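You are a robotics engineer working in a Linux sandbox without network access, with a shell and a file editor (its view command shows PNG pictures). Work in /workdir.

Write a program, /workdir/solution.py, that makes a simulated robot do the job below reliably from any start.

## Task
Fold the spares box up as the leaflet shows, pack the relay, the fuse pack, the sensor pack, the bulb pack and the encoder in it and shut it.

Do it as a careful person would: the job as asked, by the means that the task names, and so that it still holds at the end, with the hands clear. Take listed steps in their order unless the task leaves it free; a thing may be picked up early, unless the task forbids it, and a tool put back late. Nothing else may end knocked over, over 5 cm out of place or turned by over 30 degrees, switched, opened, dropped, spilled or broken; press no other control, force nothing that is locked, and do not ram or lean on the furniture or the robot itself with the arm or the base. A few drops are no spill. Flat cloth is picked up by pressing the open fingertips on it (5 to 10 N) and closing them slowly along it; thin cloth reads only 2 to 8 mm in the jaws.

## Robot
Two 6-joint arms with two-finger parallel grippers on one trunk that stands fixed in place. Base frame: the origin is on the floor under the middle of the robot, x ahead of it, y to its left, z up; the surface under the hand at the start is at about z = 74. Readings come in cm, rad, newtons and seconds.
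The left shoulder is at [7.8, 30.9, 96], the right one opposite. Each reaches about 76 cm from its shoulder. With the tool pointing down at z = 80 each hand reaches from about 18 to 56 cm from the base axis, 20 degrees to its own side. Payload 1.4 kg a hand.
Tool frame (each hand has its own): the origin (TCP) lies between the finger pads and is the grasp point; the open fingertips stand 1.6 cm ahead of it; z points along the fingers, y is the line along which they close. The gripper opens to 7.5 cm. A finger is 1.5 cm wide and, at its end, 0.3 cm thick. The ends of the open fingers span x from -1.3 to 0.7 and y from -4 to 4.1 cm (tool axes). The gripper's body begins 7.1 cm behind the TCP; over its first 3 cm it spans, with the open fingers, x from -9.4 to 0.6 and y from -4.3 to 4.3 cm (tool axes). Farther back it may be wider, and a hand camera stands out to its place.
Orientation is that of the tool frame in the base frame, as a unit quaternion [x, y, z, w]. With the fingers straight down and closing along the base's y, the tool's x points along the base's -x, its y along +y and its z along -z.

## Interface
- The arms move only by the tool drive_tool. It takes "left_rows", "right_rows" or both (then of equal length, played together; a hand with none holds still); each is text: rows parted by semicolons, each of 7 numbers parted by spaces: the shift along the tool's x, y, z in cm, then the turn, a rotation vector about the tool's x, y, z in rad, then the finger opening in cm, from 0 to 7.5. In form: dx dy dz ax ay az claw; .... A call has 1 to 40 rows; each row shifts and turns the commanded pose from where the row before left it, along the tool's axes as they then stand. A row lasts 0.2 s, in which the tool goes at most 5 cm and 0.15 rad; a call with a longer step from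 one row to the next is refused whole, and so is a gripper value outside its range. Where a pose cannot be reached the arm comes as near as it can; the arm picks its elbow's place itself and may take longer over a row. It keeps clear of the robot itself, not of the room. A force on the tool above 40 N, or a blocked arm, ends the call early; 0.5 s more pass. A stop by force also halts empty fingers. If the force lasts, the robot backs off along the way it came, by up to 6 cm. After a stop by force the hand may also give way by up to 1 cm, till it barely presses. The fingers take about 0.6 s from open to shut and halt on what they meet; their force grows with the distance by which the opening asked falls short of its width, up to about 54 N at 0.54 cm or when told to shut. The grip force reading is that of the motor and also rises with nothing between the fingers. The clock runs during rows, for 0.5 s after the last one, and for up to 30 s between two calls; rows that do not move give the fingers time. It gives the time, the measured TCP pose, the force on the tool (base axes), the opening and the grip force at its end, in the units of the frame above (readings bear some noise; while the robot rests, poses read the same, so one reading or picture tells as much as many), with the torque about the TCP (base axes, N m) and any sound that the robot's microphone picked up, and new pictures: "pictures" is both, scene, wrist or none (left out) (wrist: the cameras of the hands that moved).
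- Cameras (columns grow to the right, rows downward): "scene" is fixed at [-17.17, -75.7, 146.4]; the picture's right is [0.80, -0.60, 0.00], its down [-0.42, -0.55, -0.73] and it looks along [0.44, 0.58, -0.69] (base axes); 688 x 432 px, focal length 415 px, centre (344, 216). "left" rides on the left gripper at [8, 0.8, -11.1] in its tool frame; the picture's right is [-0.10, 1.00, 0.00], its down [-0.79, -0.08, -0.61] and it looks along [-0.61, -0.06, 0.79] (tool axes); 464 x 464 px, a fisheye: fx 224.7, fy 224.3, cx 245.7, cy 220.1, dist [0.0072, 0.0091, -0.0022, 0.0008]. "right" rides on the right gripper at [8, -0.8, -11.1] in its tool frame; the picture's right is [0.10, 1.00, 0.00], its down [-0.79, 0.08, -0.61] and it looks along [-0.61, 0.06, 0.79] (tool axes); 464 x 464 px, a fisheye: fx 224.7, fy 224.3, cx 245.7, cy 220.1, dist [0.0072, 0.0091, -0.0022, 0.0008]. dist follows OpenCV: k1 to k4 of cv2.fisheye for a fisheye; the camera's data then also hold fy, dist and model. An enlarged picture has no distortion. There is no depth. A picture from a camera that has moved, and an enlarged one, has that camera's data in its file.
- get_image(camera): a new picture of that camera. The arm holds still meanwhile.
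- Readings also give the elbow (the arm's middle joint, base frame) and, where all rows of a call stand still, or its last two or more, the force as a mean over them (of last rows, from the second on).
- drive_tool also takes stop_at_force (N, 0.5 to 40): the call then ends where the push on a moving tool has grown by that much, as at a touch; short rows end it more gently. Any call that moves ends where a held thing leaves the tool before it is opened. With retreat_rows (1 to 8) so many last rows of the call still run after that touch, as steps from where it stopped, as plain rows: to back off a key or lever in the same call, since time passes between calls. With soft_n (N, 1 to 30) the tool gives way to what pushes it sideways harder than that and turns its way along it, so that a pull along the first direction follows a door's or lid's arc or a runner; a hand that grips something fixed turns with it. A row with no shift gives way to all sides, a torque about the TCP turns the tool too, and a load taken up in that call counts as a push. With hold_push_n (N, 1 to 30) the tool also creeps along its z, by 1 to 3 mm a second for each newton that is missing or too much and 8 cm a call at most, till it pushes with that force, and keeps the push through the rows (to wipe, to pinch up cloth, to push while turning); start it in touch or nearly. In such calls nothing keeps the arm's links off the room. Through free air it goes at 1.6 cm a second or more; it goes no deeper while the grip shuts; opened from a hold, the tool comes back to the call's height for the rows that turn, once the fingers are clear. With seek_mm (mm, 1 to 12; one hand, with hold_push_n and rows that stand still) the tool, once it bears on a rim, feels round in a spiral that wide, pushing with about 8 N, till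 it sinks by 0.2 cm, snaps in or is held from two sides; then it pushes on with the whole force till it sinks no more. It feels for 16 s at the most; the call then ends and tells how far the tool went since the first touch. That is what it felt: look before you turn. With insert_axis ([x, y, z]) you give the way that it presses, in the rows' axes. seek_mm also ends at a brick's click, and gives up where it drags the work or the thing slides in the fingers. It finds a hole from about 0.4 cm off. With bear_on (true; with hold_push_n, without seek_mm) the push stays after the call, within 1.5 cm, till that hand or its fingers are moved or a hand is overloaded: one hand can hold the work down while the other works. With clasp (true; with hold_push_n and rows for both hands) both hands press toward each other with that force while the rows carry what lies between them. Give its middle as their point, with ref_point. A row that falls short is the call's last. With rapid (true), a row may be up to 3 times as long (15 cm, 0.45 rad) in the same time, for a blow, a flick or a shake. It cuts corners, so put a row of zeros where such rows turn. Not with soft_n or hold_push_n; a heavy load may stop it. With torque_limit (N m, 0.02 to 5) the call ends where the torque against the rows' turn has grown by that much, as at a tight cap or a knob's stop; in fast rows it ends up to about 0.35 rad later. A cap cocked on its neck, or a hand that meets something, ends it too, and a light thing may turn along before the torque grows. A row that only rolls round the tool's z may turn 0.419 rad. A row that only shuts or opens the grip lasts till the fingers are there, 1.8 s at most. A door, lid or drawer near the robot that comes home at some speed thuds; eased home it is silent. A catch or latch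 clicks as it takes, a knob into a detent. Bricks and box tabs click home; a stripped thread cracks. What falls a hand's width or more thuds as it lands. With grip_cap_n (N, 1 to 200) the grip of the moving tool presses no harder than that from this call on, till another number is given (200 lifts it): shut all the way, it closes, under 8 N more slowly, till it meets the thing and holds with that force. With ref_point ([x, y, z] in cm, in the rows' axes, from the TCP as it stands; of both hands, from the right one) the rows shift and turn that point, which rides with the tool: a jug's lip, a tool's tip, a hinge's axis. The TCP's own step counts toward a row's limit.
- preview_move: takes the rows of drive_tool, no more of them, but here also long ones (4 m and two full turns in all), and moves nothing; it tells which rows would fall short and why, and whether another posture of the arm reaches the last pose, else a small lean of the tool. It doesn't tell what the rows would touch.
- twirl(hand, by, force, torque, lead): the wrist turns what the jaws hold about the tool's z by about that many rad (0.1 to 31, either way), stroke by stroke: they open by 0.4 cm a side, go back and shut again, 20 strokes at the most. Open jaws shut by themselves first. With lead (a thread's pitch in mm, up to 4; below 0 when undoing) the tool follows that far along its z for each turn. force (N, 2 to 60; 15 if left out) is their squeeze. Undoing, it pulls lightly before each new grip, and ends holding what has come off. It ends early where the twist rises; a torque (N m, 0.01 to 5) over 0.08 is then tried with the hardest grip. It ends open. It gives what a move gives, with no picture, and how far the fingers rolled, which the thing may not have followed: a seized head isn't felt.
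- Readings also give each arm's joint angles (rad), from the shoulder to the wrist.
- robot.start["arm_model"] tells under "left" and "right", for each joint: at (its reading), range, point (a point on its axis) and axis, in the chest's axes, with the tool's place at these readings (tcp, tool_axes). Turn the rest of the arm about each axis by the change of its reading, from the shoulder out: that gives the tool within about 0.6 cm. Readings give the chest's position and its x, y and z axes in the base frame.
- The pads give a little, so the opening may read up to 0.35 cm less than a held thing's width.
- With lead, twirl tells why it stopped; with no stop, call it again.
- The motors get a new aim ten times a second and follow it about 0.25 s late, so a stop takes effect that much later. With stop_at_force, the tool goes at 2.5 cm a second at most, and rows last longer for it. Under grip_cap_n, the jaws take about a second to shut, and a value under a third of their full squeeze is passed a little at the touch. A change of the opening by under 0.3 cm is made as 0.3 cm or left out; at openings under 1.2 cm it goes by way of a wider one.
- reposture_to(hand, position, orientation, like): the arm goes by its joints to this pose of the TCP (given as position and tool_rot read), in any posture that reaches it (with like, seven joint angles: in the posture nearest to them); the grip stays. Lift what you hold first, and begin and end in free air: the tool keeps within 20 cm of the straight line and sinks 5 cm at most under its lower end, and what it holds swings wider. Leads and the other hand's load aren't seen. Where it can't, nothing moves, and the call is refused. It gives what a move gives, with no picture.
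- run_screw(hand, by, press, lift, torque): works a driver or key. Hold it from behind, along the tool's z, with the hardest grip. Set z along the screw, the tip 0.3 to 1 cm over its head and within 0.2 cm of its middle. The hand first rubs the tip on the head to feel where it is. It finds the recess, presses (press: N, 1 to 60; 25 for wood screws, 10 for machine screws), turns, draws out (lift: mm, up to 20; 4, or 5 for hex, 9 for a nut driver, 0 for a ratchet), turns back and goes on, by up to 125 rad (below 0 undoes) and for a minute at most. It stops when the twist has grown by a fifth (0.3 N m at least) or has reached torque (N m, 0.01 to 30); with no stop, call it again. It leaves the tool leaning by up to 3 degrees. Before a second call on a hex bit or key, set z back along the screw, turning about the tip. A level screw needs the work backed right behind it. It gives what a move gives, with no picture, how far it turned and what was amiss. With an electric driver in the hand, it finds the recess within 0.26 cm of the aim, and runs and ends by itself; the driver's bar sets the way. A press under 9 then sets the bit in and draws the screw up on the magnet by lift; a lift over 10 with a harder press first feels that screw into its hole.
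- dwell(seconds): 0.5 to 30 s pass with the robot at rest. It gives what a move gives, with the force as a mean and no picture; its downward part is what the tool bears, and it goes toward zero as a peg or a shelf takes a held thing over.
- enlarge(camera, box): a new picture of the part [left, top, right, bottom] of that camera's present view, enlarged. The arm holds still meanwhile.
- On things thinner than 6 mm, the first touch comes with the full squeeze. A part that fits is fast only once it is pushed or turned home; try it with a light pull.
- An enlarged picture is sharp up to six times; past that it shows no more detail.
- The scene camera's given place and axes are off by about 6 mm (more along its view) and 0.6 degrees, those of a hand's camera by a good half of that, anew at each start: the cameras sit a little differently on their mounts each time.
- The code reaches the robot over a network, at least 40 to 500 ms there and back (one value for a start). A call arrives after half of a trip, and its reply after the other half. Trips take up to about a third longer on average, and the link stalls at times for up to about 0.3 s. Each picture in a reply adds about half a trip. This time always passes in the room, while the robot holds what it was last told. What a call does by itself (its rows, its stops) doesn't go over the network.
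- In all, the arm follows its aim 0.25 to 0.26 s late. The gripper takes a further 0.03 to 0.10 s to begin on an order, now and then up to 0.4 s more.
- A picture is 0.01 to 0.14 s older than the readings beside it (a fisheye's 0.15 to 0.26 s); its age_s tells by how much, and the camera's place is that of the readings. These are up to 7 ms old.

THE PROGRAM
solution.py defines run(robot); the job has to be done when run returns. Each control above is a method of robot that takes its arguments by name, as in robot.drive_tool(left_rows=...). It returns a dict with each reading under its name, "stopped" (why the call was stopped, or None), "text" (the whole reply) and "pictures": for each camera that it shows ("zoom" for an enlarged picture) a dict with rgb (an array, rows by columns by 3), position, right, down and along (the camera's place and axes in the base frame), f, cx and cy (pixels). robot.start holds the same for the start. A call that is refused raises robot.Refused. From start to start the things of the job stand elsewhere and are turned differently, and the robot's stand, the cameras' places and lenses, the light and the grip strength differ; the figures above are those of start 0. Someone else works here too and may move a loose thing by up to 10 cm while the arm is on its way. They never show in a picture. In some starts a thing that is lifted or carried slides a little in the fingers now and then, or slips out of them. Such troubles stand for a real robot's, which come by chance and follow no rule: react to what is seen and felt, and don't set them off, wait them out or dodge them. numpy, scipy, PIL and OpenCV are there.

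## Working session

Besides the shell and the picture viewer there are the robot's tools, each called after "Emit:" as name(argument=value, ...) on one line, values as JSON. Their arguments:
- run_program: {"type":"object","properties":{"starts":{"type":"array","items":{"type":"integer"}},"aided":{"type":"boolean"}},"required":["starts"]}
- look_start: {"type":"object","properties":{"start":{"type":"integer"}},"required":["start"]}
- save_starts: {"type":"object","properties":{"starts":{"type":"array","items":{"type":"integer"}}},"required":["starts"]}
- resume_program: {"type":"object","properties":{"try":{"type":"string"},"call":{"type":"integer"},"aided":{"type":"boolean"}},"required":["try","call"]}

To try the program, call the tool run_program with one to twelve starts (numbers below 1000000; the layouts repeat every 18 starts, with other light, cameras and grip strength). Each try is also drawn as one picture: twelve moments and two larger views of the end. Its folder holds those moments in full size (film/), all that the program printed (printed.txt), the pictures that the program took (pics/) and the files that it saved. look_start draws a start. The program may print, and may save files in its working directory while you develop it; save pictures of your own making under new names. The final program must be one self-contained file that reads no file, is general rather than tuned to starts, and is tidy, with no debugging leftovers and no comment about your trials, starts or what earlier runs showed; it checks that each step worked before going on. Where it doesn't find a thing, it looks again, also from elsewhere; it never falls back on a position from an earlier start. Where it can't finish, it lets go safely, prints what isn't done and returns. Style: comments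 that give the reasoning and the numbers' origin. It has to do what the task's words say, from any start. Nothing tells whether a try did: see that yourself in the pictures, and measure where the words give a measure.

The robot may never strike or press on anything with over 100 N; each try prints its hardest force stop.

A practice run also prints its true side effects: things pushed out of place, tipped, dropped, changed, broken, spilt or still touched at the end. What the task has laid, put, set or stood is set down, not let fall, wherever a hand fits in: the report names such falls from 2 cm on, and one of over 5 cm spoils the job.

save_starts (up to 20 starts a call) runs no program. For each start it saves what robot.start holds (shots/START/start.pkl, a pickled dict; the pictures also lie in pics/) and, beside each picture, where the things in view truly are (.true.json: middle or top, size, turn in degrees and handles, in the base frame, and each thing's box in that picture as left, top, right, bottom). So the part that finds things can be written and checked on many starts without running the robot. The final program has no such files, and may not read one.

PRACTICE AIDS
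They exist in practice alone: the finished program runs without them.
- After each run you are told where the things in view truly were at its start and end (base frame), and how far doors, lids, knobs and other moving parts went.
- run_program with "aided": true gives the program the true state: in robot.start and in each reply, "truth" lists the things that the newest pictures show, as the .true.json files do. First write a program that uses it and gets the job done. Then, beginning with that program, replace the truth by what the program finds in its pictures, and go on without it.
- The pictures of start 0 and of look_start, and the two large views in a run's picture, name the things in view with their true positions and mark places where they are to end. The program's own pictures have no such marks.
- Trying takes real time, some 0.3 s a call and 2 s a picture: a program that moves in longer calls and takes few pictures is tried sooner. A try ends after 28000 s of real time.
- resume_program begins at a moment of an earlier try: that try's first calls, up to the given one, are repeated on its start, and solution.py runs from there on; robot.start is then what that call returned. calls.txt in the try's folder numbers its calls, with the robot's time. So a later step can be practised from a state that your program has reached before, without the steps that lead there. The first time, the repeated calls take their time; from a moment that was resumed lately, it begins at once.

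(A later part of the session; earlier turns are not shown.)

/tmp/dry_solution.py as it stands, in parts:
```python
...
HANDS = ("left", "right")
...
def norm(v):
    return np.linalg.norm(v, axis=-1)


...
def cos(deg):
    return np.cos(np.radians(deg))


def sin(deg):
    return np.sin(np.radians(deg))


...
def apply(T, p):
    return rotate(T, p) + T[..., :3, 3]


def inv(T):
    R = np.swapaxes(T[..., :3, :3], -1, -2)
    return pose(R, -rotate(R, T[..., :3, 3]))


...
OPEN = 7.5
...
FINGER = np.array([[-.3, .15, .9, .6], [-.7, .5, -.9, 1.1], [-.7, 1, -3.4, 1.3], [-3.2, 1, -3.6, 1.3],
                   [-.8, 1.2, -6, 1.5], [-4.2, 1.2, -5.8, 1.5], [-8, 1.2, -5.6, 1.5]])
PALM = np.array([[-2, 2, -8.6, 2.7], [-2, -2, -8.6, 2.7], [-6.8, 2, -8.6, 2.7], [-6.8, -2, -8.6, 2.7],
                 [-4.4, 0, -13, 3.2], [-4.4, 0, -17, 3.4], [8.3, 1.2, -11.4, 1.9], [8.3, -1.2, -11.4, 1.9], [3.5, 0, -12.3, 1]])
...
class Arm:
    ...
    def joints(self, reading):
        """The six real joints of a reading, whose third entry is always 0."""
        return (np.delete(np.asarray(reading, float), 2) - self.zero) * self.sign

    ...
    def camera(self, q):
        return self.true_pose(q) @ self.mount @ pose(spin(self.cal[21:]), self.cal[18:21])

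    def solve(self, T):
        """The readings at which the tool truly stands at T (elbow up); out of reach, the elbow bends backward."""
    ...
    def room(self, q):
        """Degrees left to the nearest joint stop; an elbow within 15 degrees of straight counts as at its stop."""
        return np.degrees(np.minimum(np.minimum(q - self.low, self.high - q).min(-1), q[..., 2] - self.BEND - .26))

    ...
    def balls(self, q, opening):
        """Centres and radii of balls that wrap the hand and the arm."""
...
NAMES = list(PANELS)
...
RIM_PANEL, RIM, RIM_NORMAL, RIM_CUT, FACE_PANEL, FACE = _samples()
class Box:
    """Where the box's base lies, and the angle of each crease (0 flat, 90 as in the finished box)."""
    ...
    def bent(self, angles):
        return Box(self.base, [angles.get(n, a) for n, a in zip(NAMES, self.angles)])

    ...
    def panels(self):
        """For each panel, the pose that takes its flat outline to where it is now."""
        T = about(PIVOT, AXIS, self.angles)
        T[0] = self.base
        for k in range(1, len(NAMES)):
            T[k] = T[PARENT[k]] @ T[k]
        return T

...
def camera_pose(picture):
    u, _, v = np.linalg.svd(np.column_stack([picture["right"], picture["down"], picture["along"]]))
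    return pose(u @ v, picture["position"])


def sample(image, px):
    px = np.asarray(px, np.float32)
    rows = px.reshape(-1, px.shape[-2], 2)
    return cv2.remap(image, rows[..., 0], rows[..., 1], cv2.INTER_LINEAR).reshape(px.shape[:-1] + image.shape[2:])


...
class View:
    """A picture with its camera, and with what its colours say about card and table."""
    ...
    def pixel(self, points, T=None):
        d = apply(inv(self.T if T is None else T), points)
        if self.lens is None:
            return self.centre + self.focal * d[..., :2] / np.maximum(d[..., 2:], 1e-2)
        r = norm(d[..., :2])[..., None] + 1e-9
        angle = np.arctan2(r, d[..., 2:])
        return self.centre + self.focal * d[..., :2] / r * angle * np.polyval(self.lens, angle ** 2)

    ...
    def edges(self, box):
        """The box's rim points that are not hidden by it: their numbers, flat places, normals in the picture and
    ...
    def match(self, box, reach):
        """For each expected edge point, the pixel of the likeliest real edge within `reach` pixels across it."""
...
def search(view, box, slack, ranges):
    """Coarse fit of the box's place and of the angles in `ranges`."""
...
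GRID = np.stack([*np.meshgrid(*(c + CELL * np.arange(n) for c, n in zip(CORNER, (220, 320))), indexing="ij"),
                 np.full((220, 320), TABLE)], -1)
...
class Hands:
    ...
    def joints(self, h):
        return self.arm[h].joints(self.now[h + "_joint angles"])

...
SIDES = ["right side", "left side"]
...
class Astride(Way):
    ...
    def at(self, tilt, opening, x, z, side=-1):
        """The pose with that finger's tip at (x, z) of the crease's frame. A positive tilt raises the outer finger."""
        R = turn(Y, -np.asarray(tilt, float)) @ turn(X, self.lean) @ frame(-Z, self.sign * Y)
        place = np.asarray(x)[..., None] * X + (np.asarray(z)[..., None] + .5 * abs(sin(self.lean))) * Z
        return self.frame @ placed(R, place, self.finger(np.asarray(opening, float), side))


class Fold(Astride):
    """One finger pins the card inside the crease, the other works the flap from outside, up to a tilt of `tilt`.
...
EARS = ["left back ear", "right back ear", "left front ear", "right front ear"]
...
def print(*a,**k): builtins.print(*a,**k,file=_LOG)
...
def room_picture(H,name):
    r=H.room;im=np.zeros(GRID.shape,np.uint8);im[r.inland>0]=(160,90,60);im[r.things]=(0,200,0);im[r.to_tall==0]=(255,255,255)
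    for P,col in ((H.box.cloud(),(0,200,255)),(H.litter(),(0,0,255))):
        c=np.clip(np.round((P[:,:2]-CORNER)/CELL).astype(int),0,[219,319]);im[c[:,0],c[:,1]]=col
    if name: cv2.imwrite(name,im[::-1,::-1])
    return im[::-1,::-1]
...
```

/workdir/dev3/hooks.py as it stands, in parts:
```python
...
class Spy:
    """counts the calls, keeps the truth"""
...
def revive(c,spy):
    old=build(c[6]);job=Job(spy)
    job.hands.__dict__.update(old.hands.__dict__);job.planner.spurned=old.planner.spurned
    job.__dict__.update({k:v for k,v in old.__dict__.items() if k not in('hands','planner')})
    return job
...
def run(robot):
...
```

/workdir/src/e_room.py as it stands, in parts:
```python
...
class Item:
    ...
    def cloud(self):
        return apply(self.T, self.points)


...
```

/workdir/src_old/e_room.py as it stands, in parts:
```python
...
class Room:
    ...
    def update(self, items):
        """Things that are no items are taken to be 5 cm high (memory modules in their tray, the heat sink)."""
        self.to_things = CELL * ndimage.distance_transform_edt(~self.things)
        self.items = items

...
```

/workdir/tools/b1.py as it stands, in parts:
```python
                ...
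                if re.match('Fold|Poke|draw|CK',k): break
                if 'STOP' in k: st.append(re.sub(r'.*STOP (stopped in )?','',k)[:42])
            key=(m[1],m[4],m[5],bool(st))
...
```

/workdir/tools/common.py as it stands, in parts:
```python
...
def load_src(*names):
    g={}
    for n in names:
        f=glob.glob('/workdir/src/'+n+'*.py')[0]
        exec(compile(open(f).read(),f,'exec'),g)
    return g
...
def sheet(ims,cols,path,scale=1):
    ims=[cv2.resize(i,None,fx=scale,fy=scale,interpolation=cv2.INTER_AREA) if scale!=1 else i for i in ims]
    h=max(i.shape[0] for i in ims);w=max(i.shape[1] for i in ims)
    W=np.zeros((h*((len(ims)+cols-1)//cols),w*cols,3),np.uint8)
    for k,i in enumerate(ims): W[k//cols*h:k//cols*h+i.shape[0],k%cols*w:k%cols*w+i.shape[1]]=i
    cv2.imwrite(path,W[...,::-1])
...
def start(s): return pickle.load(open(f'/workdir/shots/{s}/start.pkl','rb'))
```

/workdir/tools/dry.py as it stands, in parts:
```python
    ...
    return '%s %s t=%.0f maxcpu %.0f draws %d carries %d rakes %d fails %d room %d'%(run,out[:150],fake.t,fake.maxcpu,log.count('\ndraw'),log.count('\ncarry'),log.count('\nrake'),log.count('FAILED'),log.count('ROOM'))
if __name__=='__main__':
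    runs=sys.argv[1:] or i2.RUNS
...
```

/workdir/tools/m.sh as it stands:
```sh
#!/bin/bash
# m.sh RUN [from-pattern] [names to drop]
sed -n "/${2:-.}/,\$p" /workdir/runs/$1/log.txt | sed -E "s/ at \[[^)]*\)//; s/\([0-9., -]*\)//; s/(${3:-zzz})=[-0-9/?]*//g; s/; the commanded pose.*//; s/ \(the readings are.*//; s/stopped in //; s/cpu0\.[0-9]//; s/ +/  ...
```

```bash
cd /workdir/tools && for s in 9 12; do echo "#### $s"; ./m.sh 047_start$s 'folding the sides' 'Rbe|Lbe|Rfe|Lfe' | sed 's/ ok d \[[^]]*\]//' | cut -c1-130 | tail -n 24 | grep -v -E "^ (raise|step|self|review|return|ok|proceed)" | head -16; done; ls ../runs/047_start9/film ../runs/047_start12/film | head -30 | tr '\n' ' '
```

```text
#### 9
 [149] STOP row 16 (left hand): the held thing left the tool
 look[154 375s] l BAD d [0. 0. 0.] 0.0 front=0/-1 top=0/16 Rside=82/82 Lside=84/82 
 [156] heard: thud, thud
 look[159 385s] r BAD d [0. 0. 0.] 0.0 front=0/-2? top=0/16? Rside=82/82? Lside=84/82? cpu1.0
 look[161 389s] r BAD d [0. 0. 0.] 0.0 front=0/-2? top=0/16? Rside=82/82? Lside=84/82? cpu1.4
 look[163 393s] r BAD d [0. 0. 0.] 0.0 front=0/-2? top=0/16? Rside=82/82? Lside=84/82? cpu2.1
 FAILED the box can't be made out
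 look[165 398s] r BAD d [0. 0. 0.] 0.0 front=0/-2? top=0/16? Rside=82/82? Lside=84/82? cpu1.1
 look[167 402s] r BAD d [0. 0. 0.] 0.0 front=0/-2? top=0/16? Rside=82/82? Lside=84/82? cpu1.9
 look[169 408s] r BAD d [0. 0. 0.] 0.0 front=0/-2? top=0/16? Rside=82/82? Lside=84/82? cpu1.9
iled: the box can't be made out

During handling of the above exception, another exception occurred:

 ("easing the front strip's edge up", lambda: self.fold(["top"], 19, 0, , (49, 42))),
<run_path>.Failed: the box can't be made out
#### 12
 look[120 320s] l -0.1 Rside=81/80 Lside=82/80 
 look[130 356s] l BAD d [0. 0. 0.] 0.0 top=-0/22 inner=-0/2 Rside=81/80 Lside=82/80 cpu1.5
 [131] heard: thud, thud
 look[133 366s] r BAD d [0. 0. 0.] 0.0 top=-0/22? inner=-0/2? Rside=81/80? Lside=82/80? cpu1.0
 look[135 371s] r BAD d [0. 0. 0.] 0.0 top=-0/22? inner=-0/2? Rside=81/80? Lside=82/80? cpu1.7
 look[137 376s] r BAD d [0. 0. 0.] 0.0 top=-0/22? inner=-0/2? Rside=81/80? Lside=82/80? cpu1.4
 FAILED the box can't be made out
 look[139 381s] r BAD d [0. 0. 0.] 0.0 top=-0/22? inner=-0/2? Rside=81/80? Lside=82/80? cpu1.0
 look[141 385s] r BAD d [0. 0. 0.] 0.0 top=-0/22? inner=-0/2? Rside=81/80? Lside=82/80? cpu1.9
 look[143 390s] r BAD d [0. 0. 0.] 0.0 top=-0/22? inner=-0/2? Rside=81/80? Lside=82/80? cpu2.2
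iled: the box can't be made out

During handling of the above exception, another exception occurred:

 ("easing the front strip's edge up", lambda: self.fold(["top"], 19, 0, , (49, 42))),
<run_path>.Failed: the box can't be made out
../runs/047_start12/film: 00_0s.png 01_20s.png 02_39s.png 03_64s.png 04_87s.png 05_103s.png 06_135s.png 07_160s.png 08_220s.png 09_274s.png 10_326s.png 11_396s.png  ../runs/047_start9/film: 00_0s.png 01_17s.png 02_40s.png 03_68s.png 04_90s.png 05_117s.png 06_141s.png 07_177s.png 08_231s.png 09_290s.png 10_341s.png 11_413s.png 
```

```bash
cd /workdir/tools && grep -E "Fold" ../runs/047_start{9,12}/log.txt | cut -c1-140; grep -h -E "look\[(154|130)" ../runs/047_start{9,12}/log.txt | cut -c1-160; sed -n '122,132p' ../runs/047_start12/calls.txt | cut -c1-150; python3 - <<'E'
import pickle,numpy as np,cv2
ims=[]
for r,n in(('12',120),('12',130),('9',154)):
    d=pickle.load(open('/workdir/runs/047_start%s/look_%03d.pkl'%(r,n),'rb'));ims.append(cv2.resize(np.asarray(d['pic']['rgb'])[...,::-1],(400,400)))
cv2.imwrite('/workdir/pics/a.png',np.hstack(ims))
E
```

```text
../runs/047_start9/log.txt:('Fold', 'right side', 5, 42, 'right', 1, -15) None cost 2.8
../runs/047_start9/log.txt:('Fold', 'right side', 5, 42, 'right', 1, -15) None cost 2.5
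../runs/047_start9/log.txt:('Fold', 'right side', 5, 42, 'right', 1, -15) None cost 2.1
../runs/047_start9/log.txt:('Fold', 'right side', 5, 35, 'right', 1, -15) None cost 2.4
../runs/047_start9/log.txt:  plan: here None there 2.6 ('Fold', 'left side', 5, 49, 'right', -1, 0)
../runs/047_start9/log.txt:('Fold', 'left side', 5, 49, 'right', -1, 0) None cost 1.7
../runs/047_start9/log.txt:('Fold', 'left side', 5, 49, 'right', -1, 0) None cost 1.4
../runs/047_start9/log.txt:('Fold', 'left side', 5, 42, 'right', -1, 0) None cost 1.2
../runs/047_start9/log.txt:('Fold', 'top', 2, 49, 'left', 1, -15) None cost 2.5
../runs/047_start12/log.txt:('Fold', 'right side', 2.5, 28, 'right', 1, 0) None cost 3.6
../runs/047_start12/log.txt:('Fold', 'right side', 2.5, 28, 'right', 1, 0) None cost 3.2
../runs/047_start12/log.txt:('Fold', 'right side', 2.5, 28, 'right', 1, 0) None cost 2.9
../runs/047_start12/log.txt:('Fold', 'right side', 5, 28, 'right', 1, 15) None cost 3.9
../runs/047_start12/log.txt:  plan: here None there 3.6 ('Fold', 'left side', 5, 49, 'right', -1, 0)
../runs/047_start12/log.txt:('Fold', 'left side', 5, 49, 'right', -1, 0) None cost 1.6
../runs/047_start12/log.txt:('Fold', 'left side', 5, 42, 'right', -1, 0) None cost 1.3
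../runs/047_start12/log.txt:('Fold', 'top', 2, 49, 'left', 1, -15) None cost 3.1
  look[154 375s] l BAD d [0. 0. 0.] 0.0 at [33.3 -9.3] 143 true (28.2, -7.4, 73.7, 123.0, 29) front=0/-1 top=0/16 Rside=82/82 Rfe=-1/-1 Rbe=-1/-1? Lside=84/82 c
  look[130 356s] l BAD d [0. 0. 0.] 0.0 at [ 35.2 -12.7] 144 true (29.5, -12.9, 74.3, 126.0, 24) top=-0/22 inner=-0/2 Rside=81/80 Lside=82/80 Lfe=-0/-1 Lbe=-1/-
122 322.9 s drive_tool
123 326.4 s drive_tool
124 327.8 s drive_tool
125 334.3 s drive_tool
126 338.6 s drive_tool
127 349.4 s dwell
128 351.9 s drive_tool
129 355.0 s drive_tool
130 356.1 s drive_tool
131 361.7 s drive_tool
132 364.8 s drive_tool
```

View /workdir/pics/a.png

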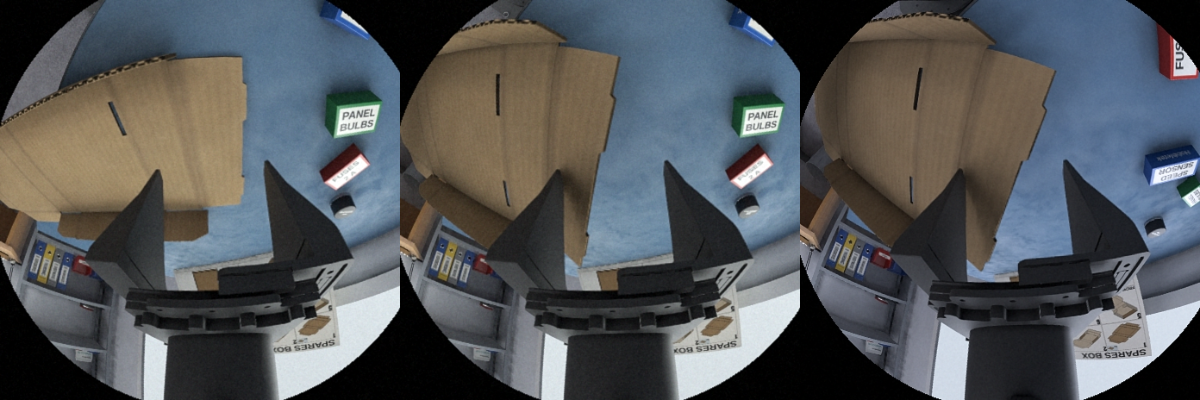

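```bash
cd /workdir/tools && sed -n '144,156p' ../runs/047_start9/calls.txt | awk '{printf "%s:%s ",$1,$2}'; echo; grep -h -E "^\('Fold', 'top" ../runs/047_start*/log.txt | cut -c1-50 | sort | uniq -c; python3 - <<'E'
import pickle,numpy as np,cv2
a=cv2.imread('/workdir/runs/047_start9/film/10_341s.png');b=cv2.imread('/workdir/runs/047_start12/film/10_326s.png');print(a.shape)
d=pickle.load(open('/workdir/runs/047_start12/look_130.pkl','rb'));c=cv2.resize(np.asarray(d['pic']['rgb'])[150:400,0:250,::-1],None,fx=1.8,fy=1.8,interpolation=cv2.INTER_CUBIC)
c=np.clip(255*(c/255.)**.7,0,255).astype(np.uint8)
h=450;a=cv2.resize(a,(int(a.shape[1]*h/a.shape[0]),h))
cv2.imwrite('/workdir/pics/a.png',np.hstack([a,c]))
E
```

```text
144:340.5 145:341.4 146:344.4 147:345.4 148:351.6 149:355.9 150:359.1 151:369.7 152:371.8 153:374.4 154:375.2 155:377.1 156:380.1 
      1 ('Fold', 'top', 0, 49, 'right', 1, 0) None cost 3.
      2 ('Fold', 'top', 2, 42, 'left', 1, -15) None cost 3
      1 ('Fold', 'top', 2, 49, 'left', 1, -15) None cost 2
      2 ('Fold', 'top', 2, 49, 'left', 1, -15) None cost 3
      5 ('Fold', 'top', 2, 49, 'right', 1, 0) None cost 1.
      1 ('Fold', 'top', 2, 49, 'right', 1, 15) None cost 2
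      1 ('Fold', 'top', 2, 49, 'right', 1, 15) None cost 3
(400, 640, 3)
```

View /workdir/pics/a.png

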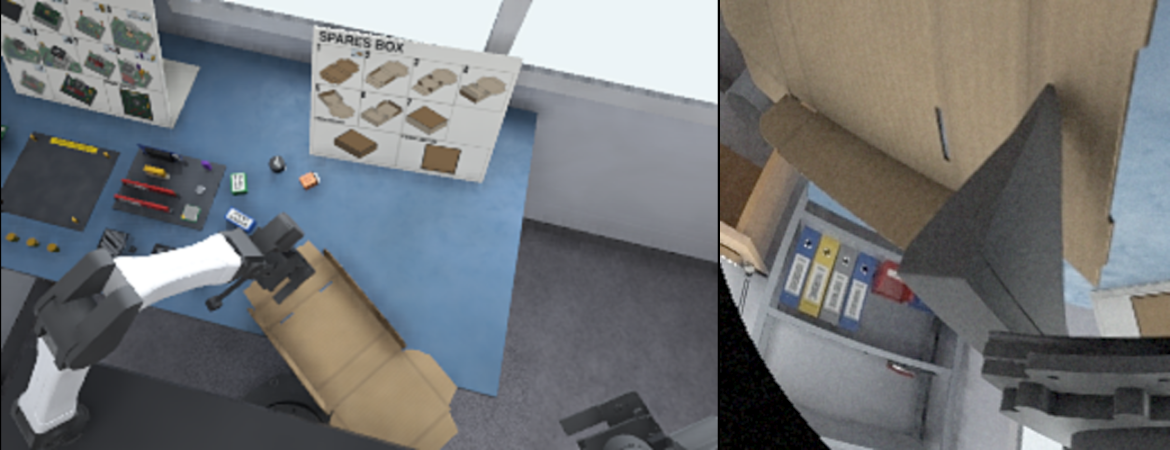

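```bash
cd /workdir/tools && grep -h -A2 -E "^draw" ../runs/047_start{9,12}/log.txt | cut -c1-130; python3 - <<'E'
import cv2,numpy as np
ims=[cv2.imread('/workdir/runs/047_start%d/room.png'%s)[20:200,20:300] for s in (9,12,13,16,2,10,17,7)]
cv2.imwrite('/workdir/pics/a.png',np.vstack([np.hstack(ims[:4]),np.hstack(ims[4:])]))
E
```

```text
draw ('Hold', 'right side', 'right', 3, 1, 0, 0.0, 2.2) [ 36.5 -10. ] 145
  look[96 231s] r ok d [-0.03  0.   -0.04] -0.1 at [ 46.3 -10.9] 157 true (46.9, -10.4, 74.1, 158.0, 0) Rside=83/82 Rfe=-1/-1 Rbe=
  look[104 242s] r ok d [ 0.03 -0.03 -0.02] -0.1 at [36.5 -9.9] 145 true (37.1, -9.9, 74.2, 146.0, 0) Rside=84/82 Rfe=-1/-1 Rbe=-1
--
draw ('Hold', 'right side', 'right', -3, 1, 0, 0.0, 2.2) [ 36.5 -12.5] 145
  look[87 232s] r ok d [-0.19 -0.43  0.03] 0.1 at [ 45.7 -11.9] -150 true (45.9, -13.4, 74.1, -152.0, 0) Rside=81/81 cpu0.3
  look[95 247s] r ok d [-0.05  0.22 -0.03] 0.1 at [ 36.3 -12.7] 145 true (36.3, -13.7, 74.2, 143.0, 0) Rside=82/81 cpu0.2
```

View /workdir/pics/a.png

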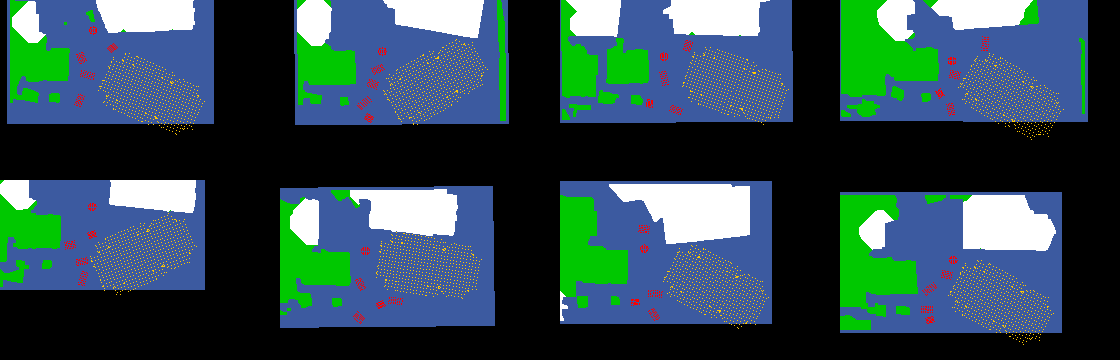

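```bash
cd /workdir/tools && cat > drift.py <<'E'
import re,glob,sys,numpy as np
for f in sorted(glob.glob('/workdir/runs/%s_start*/log.txt'%sys.argv[1])):
    key=None;last=None;out=[]
    for l in open(f):
        if l.startswith("('") : key=l.split(')')[0][1:].replace("'","").replace(' ','')
        if l.startswith('draw') or l.startswith('carry'): key=None
        m=re.search(r'true \(([-\d.]+), ([-\d.]+), [-\d.]+, ([-\d.]+)',l)
        if m and 'look[' in l:
            p=np.array([float(x) for x in m.groups()])
            if last is not None and key:
                d=p-last;d[2]=(d[2]+180)%360-180;c,s=np.cos(np.radians(p[2])),np.sin(np.radians(p[2]))
                if np.hypot(*d[:2])>1.2 or abs(d[2])>4: out.append('%s(%.1f,%.1f,%.0f)'%(key,c*d[0]+s*d[1],c*d[1]-s*d[0],d[2]))
            last=p
    print(f.split('/')[3][9:],' '.join(o for o in out if re.match(sys.argv[2],o)).replace('right','R').replace('left','L')[:330])
E
python3 drift.py 047 Fold
```

```text
0 Fold,Lside,-5,49,R,-1,0(1.2,0.3,2)
10 Fold,top,2,49,L,1,-15(0.4,1.1,2)
12 Fold,top,2,49,L,1,-15(3.7,4.5,-16) Fold,top,2,49,L,1,-15(-14.4,57.0,-31)
13 Fold,Lside,5,49,R,-1,0(1.9,0.2,-1) Fold,top,2,49,R,1,15(0.3,3.2,0)
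14 Fold,Lside,-5,49,R,-1,-15(2.2,0.2,2)
15 Fold,top,2,49,R,1,15(0.1,3.1,-2)
16 Fold,Lside,5,49,R,-1,0(1.1,0.9,0) Fold,top,2,49,R,1,0(0.1,1.2,1)
17 Fold,Lside,5,49,R,-1,0(1.7,0.5,0)
2 Fold,Rside,-5,49,L,-1,30(-1.6,-1.4,-2)
5 Fold,Lside,0,49,R,1,15(1.9,-0.9,1) Fold,Lside,2.5,49,R,1,15(2.3,0.7,-1) Fold,Lside,0,49,R,1,15(2.5,0.3,-1)
7 Fold,Lside,5,49,R,-1,0(1.7,0.0,0) Fold,Rside,-2.5,42,R,1,0(-2.2,0.6,-3) Fold,top,2,49,R,1,0(0.1,1.3,1) Fold,Lwing,-3.0,49,R,-1,-15(4.2,-0.0,0)
9 Fold,Rside,5,42,R,1,-15(-1.7,0.4,1) Fold,Lside,5,49,R,-1,0(1.3,0.6,-1) Fold,Lside,5,49,R,-1,0(1.8,0.2,-1) Fold,top,2,49,L,1,-15(4.3,4.0,-21) Fold,top,2,49,L,1,-15(-12.5,-34.3,83)
```

```bash
cd /workdir/tools && cat common.py | head -30; cat > lk.py <<'E'
# lk.py RUN:N ... draws looks with the fitted box (red) and the true angles (green)
import sys,pickle,glob
from common import *
S=load_src();globals().update({k:v for k,v in (S if isinstance(S,dict) else vars(S)).items() if not k.startswith('__')})
def load(r,n):
    d=pickle.load(open('/workdir/runs/%s/look_%03d.pkl'%(r,int(n)),'rb'))
    v=View(d['pic'],d['T'],np.vstack([c for c,_ in d['balls']]),np.concatenate([r+(.5 if h==d['h'] else 2) for h,(_,r) in zip(HANDS,d['balls'])]))
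    return d,v
def drawn(v,boxes,size=400):
    im=cv2.resize(np.clip(v.rgb,0,255).astype(np.uint8)[...,::-1],None,fx=2,fy=2)
    for b,col in boxes:
        i=v.edges(b)[0];px=v.pixel(apply(b.panels()[RIM_PANEL[i]],RIM[i]))
        for p in px: cv2.circle(im,tuple((2*p+.5).astype(int)),1,col,-1)
    return cv2.resize(im[:720,100:820],(size,size),interpolation=cv2.INTER_AREA)
if __name__=='__main__':
    ims=[]
    for a in sys.argv[1:]:
        d,v=load(*a.split(':'));b=Box(*d['after']);print(a,'eye',apply(inv(b.base),v.T[:3,3]).round(0),d['ranges'])
        ims.append(drawn(v,[(b,(0,0,255))]))
    cv2.imwrite('/workdir/pics/a.png',np.hstack(ims))
E
python3 lk.py 047_start2:191 047_start16:280 047_start16:332
```

```text
import sys,json,glob,pickle,time,numpy as np,cv2
np.set_printoptions(precision=2,suppress=True,linewidth=200)
def load_src(*names):
    g={}
    for n in names:
        f=glob.glob('/workdir/src/'+n+'*.py')[0]
        exec(compile(open(f).read(),f,'exec'),g)
    return g
def pic(path):
    d=json.load(open(path[:-4]+'.json'));d['rgb']=cv2.imread(path)[...,::-1].copy();return d
def sheet(ims,cols,path,scale=1):
    ims=[cv2.resize(i,None,fx=scale,fy=scale,interpolation=cv2.INTER_AREA) if scale!=1 else i for i in ims]
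    h=max(i.shape[0] for i in ims);w=max(i.shape[1] for i in ims)
    W=np.zeros((h*((len(ims)+cols-1)//cols),w*cols,3),np.uint8)
    for k,i in enumerate(ims): W[k//cols*h:k//cols*h+i.shape[0],k%cols*w:k%cols*w+i.shape[1]]=i
    cv2.imwrite(path,W[...,::-1])
def truth0(s):
    T={}
    for c in ['scene','left','right']:
        for t in json.load(open(f'/workdir/shots/{s}/pics/000_{c}.true.json'))['things']: T.setdefault(t['name'],t)
    return T
def start(s): return pickle.load(open(f'/workdir/shots/{s}/start.pkl','rb'))Traceback (most recent call last):
  File "/workdir/tools/lk.py", line 18, in <module>
    d,v=load(*a.split(':'));b=Box(*d['after']);print(a,'eye',apply(inv(b.base),v.T[:3,3]).round(0),d['ranges'])
        ~~~~^^^^^^^^^^^^^^^
  File "/workdir/tools/lk.py", line 7, in load
    v=View(d['pic'],d['T'],np.vstack([c for c,_ in d['balls']]),np.concatenate([r+(.5 if h==d['h'] else 2) for h,(_,r) in zip(HANDS,d['balls'])]))
      ^^^^
NameError: name 'View' is not defined
```

View /workdir/pics/a.png

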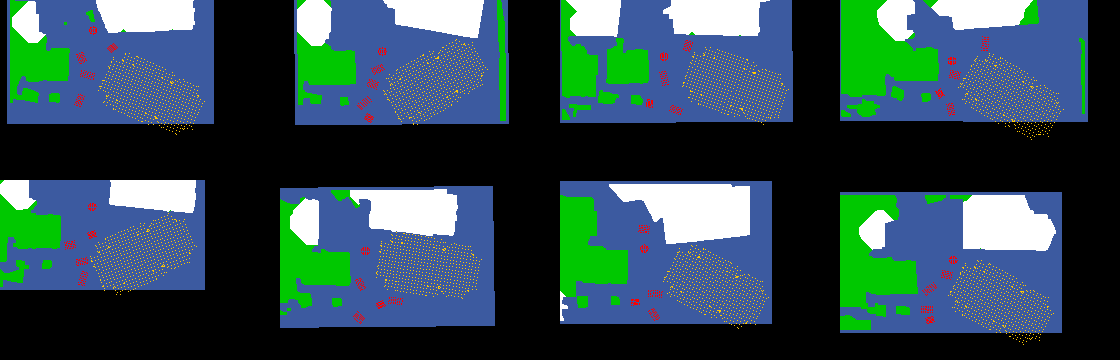

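```bash
cd /workdir/tools && sed -i "s/S=load_src();/S=load_src(*'abcdefghij');/" lk.py && python3 lk.py 047_start2:191 047_start16:280 047_start16:332
```

```text
047_start2:191 eye [-0.  1. 25.] {'left back ear': (0, 95), 'right back ear': (0, 95), 'left front ear': (0, 95), 'right front ear': (0, 95)}
047_start16:280 eye [-0.  4. 29.] {'left front ear': (0, 95), 'right front ear': (0, 95)}
047_start16:332 eye [ 1. -9. 29.] {'front': (0, 72), 'top,inner': (0, 66)}
```

View /workdir/pics/a.png

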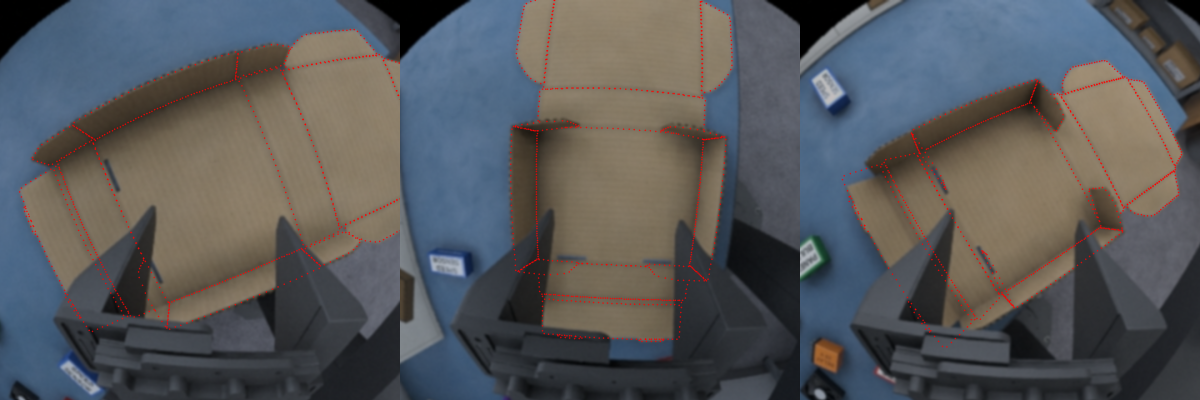

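```bash
cd /workdir/tools && for s in 0 5 7 15 14; do echo "## $s"; grep -h -E "^\('|^draw|^carry|^rake|STOP|route|reach" ../runs/047_start$s/log.txt | grep -B1 -E "STOP|route|reach" | grep -v '^--' | sed -E "s/; the commanded pose.*//; s/ \(the readings are.*//; s/stopped in //; s/\([-0-9., ]*\), //; s/ +/ /g; s/'//g" | grep -v "held thing" | cut -c1-135 | uniq | head -9; done; echo "## 17"; grep -h -A5 -E "^carry" ../runs/047_start17/log.txt | grep -E "carry|seen|width|put|FAIL|heard|STOP" | cut -c1-140 | head
```

```text
## 0
 [17] right hand out of reach, approached as far as the arm can: row 11 (row 11: the arm would meet the robots body; short by 0.3 cm an
 [19] right hand out of reach, approached as far as the arm can: row 1 (row 1: the arm would meet the robots body; short by 0.2 cm and 
(Fold, left side, -2.5, 49, right, -1, 0) None cost 1.9
 [59] STOP row 1 (right hand): the force on the tool passed its limit at 40 N
 [60] STOP row 14 (right hand): the force on the tool passed its limit at 40 N
(Fold, left side, 0, 49, right, -1, 0) None cost 1.7
 [74] STOP row 1 (right hand): the force on the tool passed its limit at 40 N
 [75] STOP row 18 (right hand): the force on the tool passed its limit at 40 N
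(Fold, right side, -2.5, 35, right, 1, 15) None cost 3.5
## 5
(Fold, right side, 5, 28, right, -1, 0) None cost 3.0
 [55] STOP row 2 (right hand): the force on the tool passed its limit at 40 N
 [57] STOP row 2 (right hand): the force on the tool passed its limit at 40 N
(Fold, right side, 2.5, 28, right, -1, 0) None cost 2.8
 [71] STOP row 1 (right hand): the force on the tool passed its limit at 40 N
(Fold, left side, 2.5, 49, right, 1, 15) None cost 2.2
 [173] STOP row 1 (right hand): the force on the tool passed its limit at 40 N
(Fold, left side, 0, 49, right, 1, 15) None cost 2.1
 [188] STOP row 2 (right hand): the force on the tool passed its limit at 40 N
## 7
 [28] left hand out of reach, approached as far as the arm can: row 21 (row 21: the arm would meet the robots body; short by 0.8 cm and
 [30] left hand out of reach, approached as far as the arm can: row 1 (row 1: the arm would meet the robots body; short by 0.5 cm and 0
(Fold, left side, 5, 49, right, -1, 0) None cost 1.6
(Fold, right side, -2.5, 42, right, 1, 0) None cost 1.6
(Fold, top, 2, 49, right, 1, 0) None cost 1.7
(Fold, right wing, -3.0, 35, right, 1, 15) None cost 3.5
 [436] right hand out of reach, approached as far as the arm can: row 6 (row 6: the arm would meet the robots body; short by 0.6 cm and
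 [439] STOP row 1 (right hand): the force on the tool passed its limit at 41 N
(Fold, left wing, -3.0, 49, right, -1, -15) None cost 3.6
## 15
RAKE FAILED the relay is out of reach
(Fold, right side, -5, 42, right, 1, 0) None cost 2.0
 [106] STOP row 15 (right hand): the force on the tool passed its limit at 40 N
(Fold, top, 2, 49, right, 1, 15) None cost 2.8
(Roll, 0, -42, left, 1, -30) (Hold, left side, right, 3, -1, 36, 18.0, 2.2) cost 4.7
 [444] STOP row 1 (left hand): the arm was blocked
(Roll, 2, -34, left, 1, -30) (Hold, left side, right, 3, -1, 24, 18.0, 2.2) cost 4.2
 [485] STOP row 7 (left hand): the arm was blocked
(Roll, 2, -42, left, 1, -30) (Hold, left side, right, 3, -1, 24, 18.0, 2.2) cost 5.6
## 14
(Fold, left side, -5, 49, right, -1, -15) None cost 2.7
(Poke, left front ear, left, -150, 0, 1) (Press, right, -15, 0, -45) cost 3.9
 [391] STOP row 3 (left hand): the arm was blocked (hand on something outside)
(Poke, left front ear, left, -150, 0, 0.35) (Press, right, 0, 16, 0) cost 4.7
 [452] STOP row 2 (left hand): the arm was blocked (hand on something outside)
## 17
carry sensor pack ('Carry', 'left', 0, 0, 3) [32.9  12.11] -> [30. 40.]
   seen off by [-0.34 -0.58] -2 at [33.4 11.7] 84 true (33.9, 12.2, 75.1, 84.0, 0, '')
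   width 2.96 tip [0.18 0.15 0.14]
   FAILED the sensor pack has met something on its way down
```

```bash
cd /workdir/tools && ./m.sh 047_start7 'packing the' 'front|top|inner|Rside|Lside|Rfe|Lfe|Rbe|Lbe|Rwing|Lwing|flap' | grep -v -E "look|^ (raise|step|self|review|return|ok|proceed)" | cut -c1-125 | head -34; grep -h -E "^CK" ../runs/047_start7/log.txt | tr '\n' ' '; ./m.sh 047_start7 'folding the lid' 'front|top|inner|Rside|Lside|Rfe|Lfe|Rbe|Lbe' | sed '/packing/,$d' | grep -E "^\(|FAIL|draw" | cut -c1-50 | tr -d "' " | tr '\n' ' '
```

```text
===== packing the items
('Shut', -2.5, -42, 'right', -1, 30) ('Press', , 'left', 30, -32, -45) cost 5.3
carry sensor pack ('Carry', 'left', 0, 15, 3) [54.35 30.19] -> [ 31.83 -10.42]
 seen off by [0.08 0.27] -4
 width 2.96 tip [ 0.26 -0.09 0.37]
 put off by [-0.14 -0.13]
carry fuse pack ('Carry', 'left', 0, 15, 3) [25.01 16.27] -> [36.62 -9.64]
 seen off by [ 0.35 -0.26] 0
 width 2.96 tip [0.17 0.37 0.26]
 put off by [-0.68 0.21]
carry bulb pack ('Carry', 'left', 0, 15, 3) [52.06 17.6 ] -> [41.77 -8.81]
 seen off by [ 0.02 -0.09] -2
 width 3.33 tip [-0.04 0.04 0.26]
 put off by [-0.05 0.23]
carry encoder ('Carry', 'left', 0, 30, 3) [49.67 3.15] -> [ 32.9 -18.4]
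 seen off by [-0.08 -0.74] 0
 width 3.70 tip [0.08 0.17 0.44]
 put off by [-0.47 0.09]
rake relay ('Rake', 'left', 0, -32, 45) [19.75 14.74]
 FAILED there is no free way for the left hand
rake relay ('Rake', 'left', 0, -32, 45) [19.37 14.89]
 FAILED there is no free way for the left hand
rake relay ('Rake', 'left', 0, -32, 45) [19.4 14.7]
 FAILED there is no free way for the left hand
rake relay ('Rake', 'left', 0, -32, 45) [19.41 14.85]
 FAILED there is no free way for the left hand
rake relay ('Rake', 'left', 0, -32, 45) [19.43 14.7 ]
 FAILED there is no free way for the left hand
rake relay ('Rake', 'left', 0, -32, 45) [19.46 14.75]
 FAILED there is no free way for the left hand
rake relay ('Rake', 'left', 0, -32, 45) [19.44 14.68]
 FAILED there is no free way for the left hand
rake relay ('Rake', 'left', 0, -32, 45) [19.48 14.74]
 FAILED there is no free way for the left hand
CK 42 s1 104s CK 136 s2 362s CK 157 s3 423s CK 315 s4 818s CK 410 s5 1012s CK 533 s6 1331s CK 556 s7 1388s (Fold,flap,5,49,right,-1,0)Nonecost (Fold,flap,5,42,right,-1,0)Nonecost (Fold,rightwing,-3.0,35,right,1,15)N (Fold,leftwing,-3.0,49,right,-1,-15) (Fold,leftwing,-3.0,42,right,-1,-15) (Fold,leftwing,-3.0,35,right,-1,-15) draw(Hold,leftside,right,3,-1,0,0.0, (Fold,rightwing,-1.5,28,right,1,0)No (Fold,rightwing,-1.5,28,right,1,0)No FAILEDtherightwingdoesnotstayup (Fold,rightwing,-3.0,28,right,1,0)No (Fold,rightwing,0.0,28,right,1,0)Non (Raise,rightwing,-2,right,1,0)(Hold 
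```

```bash
cd /workdir/tools && export OMP_NUM_THREADS=1 OPENBLAS_NUM_THREADS=1 && cat > ck.py <<'E'
# loads a checkpoint of a real run as a job that can plan
import sys,pickle,glob,os,builtins
from common import *
os.makedirs('/tmp/ck',exist_ok=True);os.chdir('/tmp/ck')
G=load_src(*'abcdefghijk');exec(open('/workdir/dev3/hooks.py').read(),G);G['print']=builtins.print
globals().update({k:v for k,v in G.items() if not k.startswith('__') and k not in('start','run','look','save')})
class Dummy:
    def __init__(s,st): s.start=st;s.Refused=Exception
def job_at(run,tag):
    c=pickle.load(open(glob.glob('/workdir/runs/%s/ck_*_%s.pkl'%(run,tag))[0],'rb'))
    return revive(c,Spy(Dummy(start(int(run.split('start')[1])%18))))
E
cat > t1.py <<'E'
from ck import *
job=job_at('047_start7','s4');H=job.hands
for ear in (88,80):
  box=job.box.bent({'top':0,'inner':0,EARS[2]:ear,EARS[3]:ear,SIDES[0]:82,SIDES[1]:82});box=Box(np.eye(4),box.angles)
  hand=np.vstack([np.stack([FINGER,FINGER*[1,-1,1,1]],1).reshape(-1,4),PALM]);apart=np.r_[np.tile([.5,-.5],len(FINGER)),np.zeros(len(PALM))][:,None]*Y
  cl=[box.cloud([n for n in NAMES if n not in ns]) for ns in (EARS[2:],SIDES)]
  for tilt in (49,42):
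    for lean in (-30,-15,0,15):
        out=[]
        for st in (-3.5,-2,-1,0,2):
            w=Fold(box,'top','right',st,1,lean,tilt);t=np.linspace(0,tilt,8);g=[]
            for op in (OPEN,):
                c=apply(w.at(t,op+0*t,-w.inset,.15)[:,None],hand[:,:3]+op*apart)
                g=[(cKDTree(k).query(c)[0]-hand[:,3]).min() for k in cl]
            out.append('%4.1f/%4.1f'%tuple(g))
        print(ear,tilt,'lean',lean,' '.join(out))
E
python3 t1.py
```

```text
88 49 lean -30 -0.2/ 0.3  0.9/ 0.7  1.4/ 1.3  0.7/ 2.1 -0.7/ 3.3
88 49 lean -15 -0.2/-0.4 -0.5/ 1.0  0.4/ 2.0  1.3/ 2.6  0.4/ 3.4
88 49 lean 0 -0.9/-0.2 -0.7/-0.9 -1.1/-0.1 -0.2/ 0.8 -0.1/ 2.7
88 49 lean 15 -0.9/-0.6 -0.8/-0.3 -0.8/-0.8 -1.0/-0.8 -1.0/ 1.0
88 42 lean -30 -0.2/ 0.8  1.0/ 1.1  1.3/ 1.7  0.7/ 2.4 -0.7/ 3.7
88 42 lean -15 -0.2/ 0.4 -0.5/ 1.5  0.4/ 2.3  1.3/ 3.2  0.4/ 4.0
88 42 lean 0 -0.9/-0.2 -0.8/-0.9 -1.0/-0.1 -0.2/ 0.9 -0.2/ 2.8
88 42 lean 15 -0.9/-0.6 -0.8/-0.0 -0.9/-0.8 -1.1/-0.8 -1.0/ 1.0
80 49 lean -30  0.1/ 0.3  0.9/ 0.7  1.5/ 1.3  1.2/ 2.1 -0.8/ 3.3
80 49 lean -15 -0.5/-0.4 -0.1/ 1.0  0.7/ 2.0  1.5/ 2.6  0.5/ 3.4
80 49 lean 0 -1.0/-0.2 -0.4/-0.9 -0.9/-0.1 -0.1/ 0.8  0.1/ 2.7
80 49 lean 15 -1.0/-0.6 -1.2/-0.3 -0.8/-0.8 -1.0/-0.8 -0.8/ 1.0
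80 42 lean -30  0.3/ 0.8  1.3/ 1.1  1.7/ 1.7  1.2/ 2.4 -0.8/ 3.7
80 42 lean -15 -0.2/ 0.4 -0.0/ 1.5  0.7/ 2.3  1.5/ 3.2  0.5/ 4.0
80 42 lean 0 -1.1/-0.2 -0.5/-0.9 -0.9/-0.1 -0.1/ 0.9  0.2/ 2.8
80 42 lean 15 -1.1/-0.6 -1.1/-0.0 -0.8/-0.8 -1.0/-0.8 -0.8/ 1.0
```

```bash
cd /workdir/tools && export OMP_NUM_THREADS=1 OPENBLAS_NUM_THREADS=1 && sed -n 1,30p i2.py | cut -c1-200 | head -24; ls ../runs/047_start17/pics | grep png | head -24 | tr '\n' ' '; python3 - <<'E'
from ck import *
job=job_at('047_start17','s1');H=job.hands
im=cv2.resize(room_picture(H,None)[60:170,20:160],None,fx=3,fy=3,interpolation=cv2.INTER_NEAREST)
sc=cv2.imread('/workdir/runs/047_start17/pics/'+sorted(f for f in os.listdir('/workdir/runs/047_start17/pics') if f.endswith('scene.png'))[0])
cv2.imwrite('/workdir/pics/a.png',np.hstack([im,cv2.resize(sc[:220,80:400],(480,330))]))
E
```

```text
from common import *
g=load_src('a','b','c','d','e');globals().update(g)
from multiprocessing import Pool
cv2.setNumThreads(1)
def views(run):
    d0=f'../runs/{run}/';s=int(run.split('start')[1]);st=start(s)
    c=pickle.load(open(glob.glob(d0+'ck_*_survey.pkl')[0],'rb'))[6];H=c[2]['hands'][2] if 'hands' in c[2] else c[2]
    arms={}
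    for h in HANDS:
        a=object.__new__(Arm);a.__dict__.update(H['arm'][h][2]);arms[h]=a
    V=[]
    b=[arms[h].balls(arms[h].joints(st[h+'_joint angles']),OPEN) for h in HANDS]
    V.append(View(st['pictures']['scene'],camera_pose(st['pictures']['scene']),np.vstack([x[0] for x in b]),np.concatenate([x[1] for x in b])+2.5))
    for f in sorted(glob.glob(d0+'pics/*.png'))[3:19]:
        p=pic(f);a=arms[f.split('_')[-1][:-4]];cal=a.cal;a.cal=0*cal;q=a.solve(camera_pose(p)@inv(a.mount));a.cal=cal
        c,r=a.balls(q,OPEN);V.append(View(p,a.camera(q),c,r+.5))
    return V,Box(H['box'][2]['base']),s,arms
def one(run):
    V,blank,s,_=views(run);T=truth0(s);room=Room(V,blank);items=[];out=run;t0=time.time()
    for n in SIZES:
        P=find_item(V,n,room,items)
        if P is not None: items.append(Item(n,P))
        off=blank.base[:2,3]-T['spares box']['centre'][:2]
        out+=' | '+n[:3]+(' none' if P is None else ' %s ?'%P[:2,3].round() if n not in T else ' %.1f %.0f'%(norm(P[:2,3]-off-T[n]['centre'][:2]),(heading(P)-T[n]['yaw']+90)%180-90))
000_left.png 000_right.png 000_scene.png 001_scene.png 002_left.png 003_right.png 010_right.png 013_right.png 015_right.png 019_right.png 022_right.png 024_right.png 027_right.png 030_right.png 034_left.png 037_left.png 039_left.png 042_left.png 045_left.png 048_left.png 050_left.png 053_left.png 055_scene.png 059_right.png 
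```

View /workdir/pics/a.png

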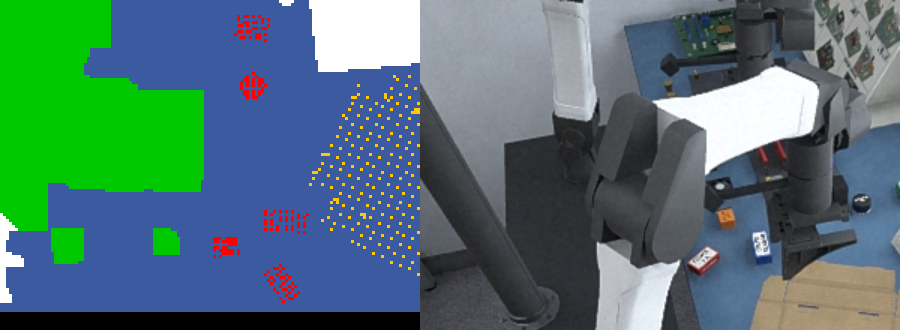

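```bash
cd /workdir/tools && export OMP_NUM_THREADS=1 OPENBLAS_NUM_THREADS=1 && cat >> ck.py <<'E'
def survey_views(run):
    job=job_at(run,'s1');arms=job.hands.arm;n=int(glob.glob('/workdir/runs/%s/ck_*_s1.pkl'%run)[0].split('_')[-2]);V=[]
    st=start(int(run.split('start')[1])%18);b=[arms[h].balls(arms[h].joints(st[h+'_joint angles']),OPEN) for h in HANDS]
    for f in sorted(glob.glob('/workdir/runs/%s/pics/*.png'%run))[3:]:
        k=int(os.path.basename(f)[:3]);cam=f.split('_')[-1][:-4];p=pic(f)
        if k>n: break
        if k==1: V.append(View(p,camera_pose(p),np.vstack([x[0] for x in b]),np.concatenate([x[1] for x in b])+2))
        elif cam!='scene' and k>4:
            a=arms[cam];cal=a.cal;a.cal=0*cal;q=a.solve(camera_pose(p)@inv(a.mount));a.cal=cal
            c,r=a.balls(q,OPEN);V.append(View(p,a.camera(q),c,r+.5))
    return job,V
E
python3 - <<'E'
from ck import *
job,V=survey_views('047_start17');ims=[]
P=GRID[60:100,240:290]
for v in V:
    px=v.pixel(P);ok=(sample(np.float32(~v.blind),px)>.9)&(norm(P-v.T[:3,3])<(65 if v.lens else 200))
    if ok[20,24]:
        w=sample(v.warm,px);print(v.T[:3,3].round(),'warm %.2f light %.0f green %.2f table %.2f %.0f'%(w[18:23,22:27].mean(),sample(v.light,px)[18:23,22:27].mean(),sample(v.green,px)[18:23,22:27].mean(),w[2:6,20:28].mean(),sample(v.light,px)[2:6,20:28].mean()))
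        ims.append(cv2.resize(np.clip(sample(v.rgb,px),0,255).astype(np.uint8)[::-1,::-1],None,fx=4,fy=4))
sheet(ims,5,'/workdir/pics/a.png')
E
```

```text
[ 10.   6. 107.] warm -0.08 light 62 green -0.00 table -0.16 79
[38. -8. 99.] warm -0.10 light 72 green -0.01 table -0.16 89
```

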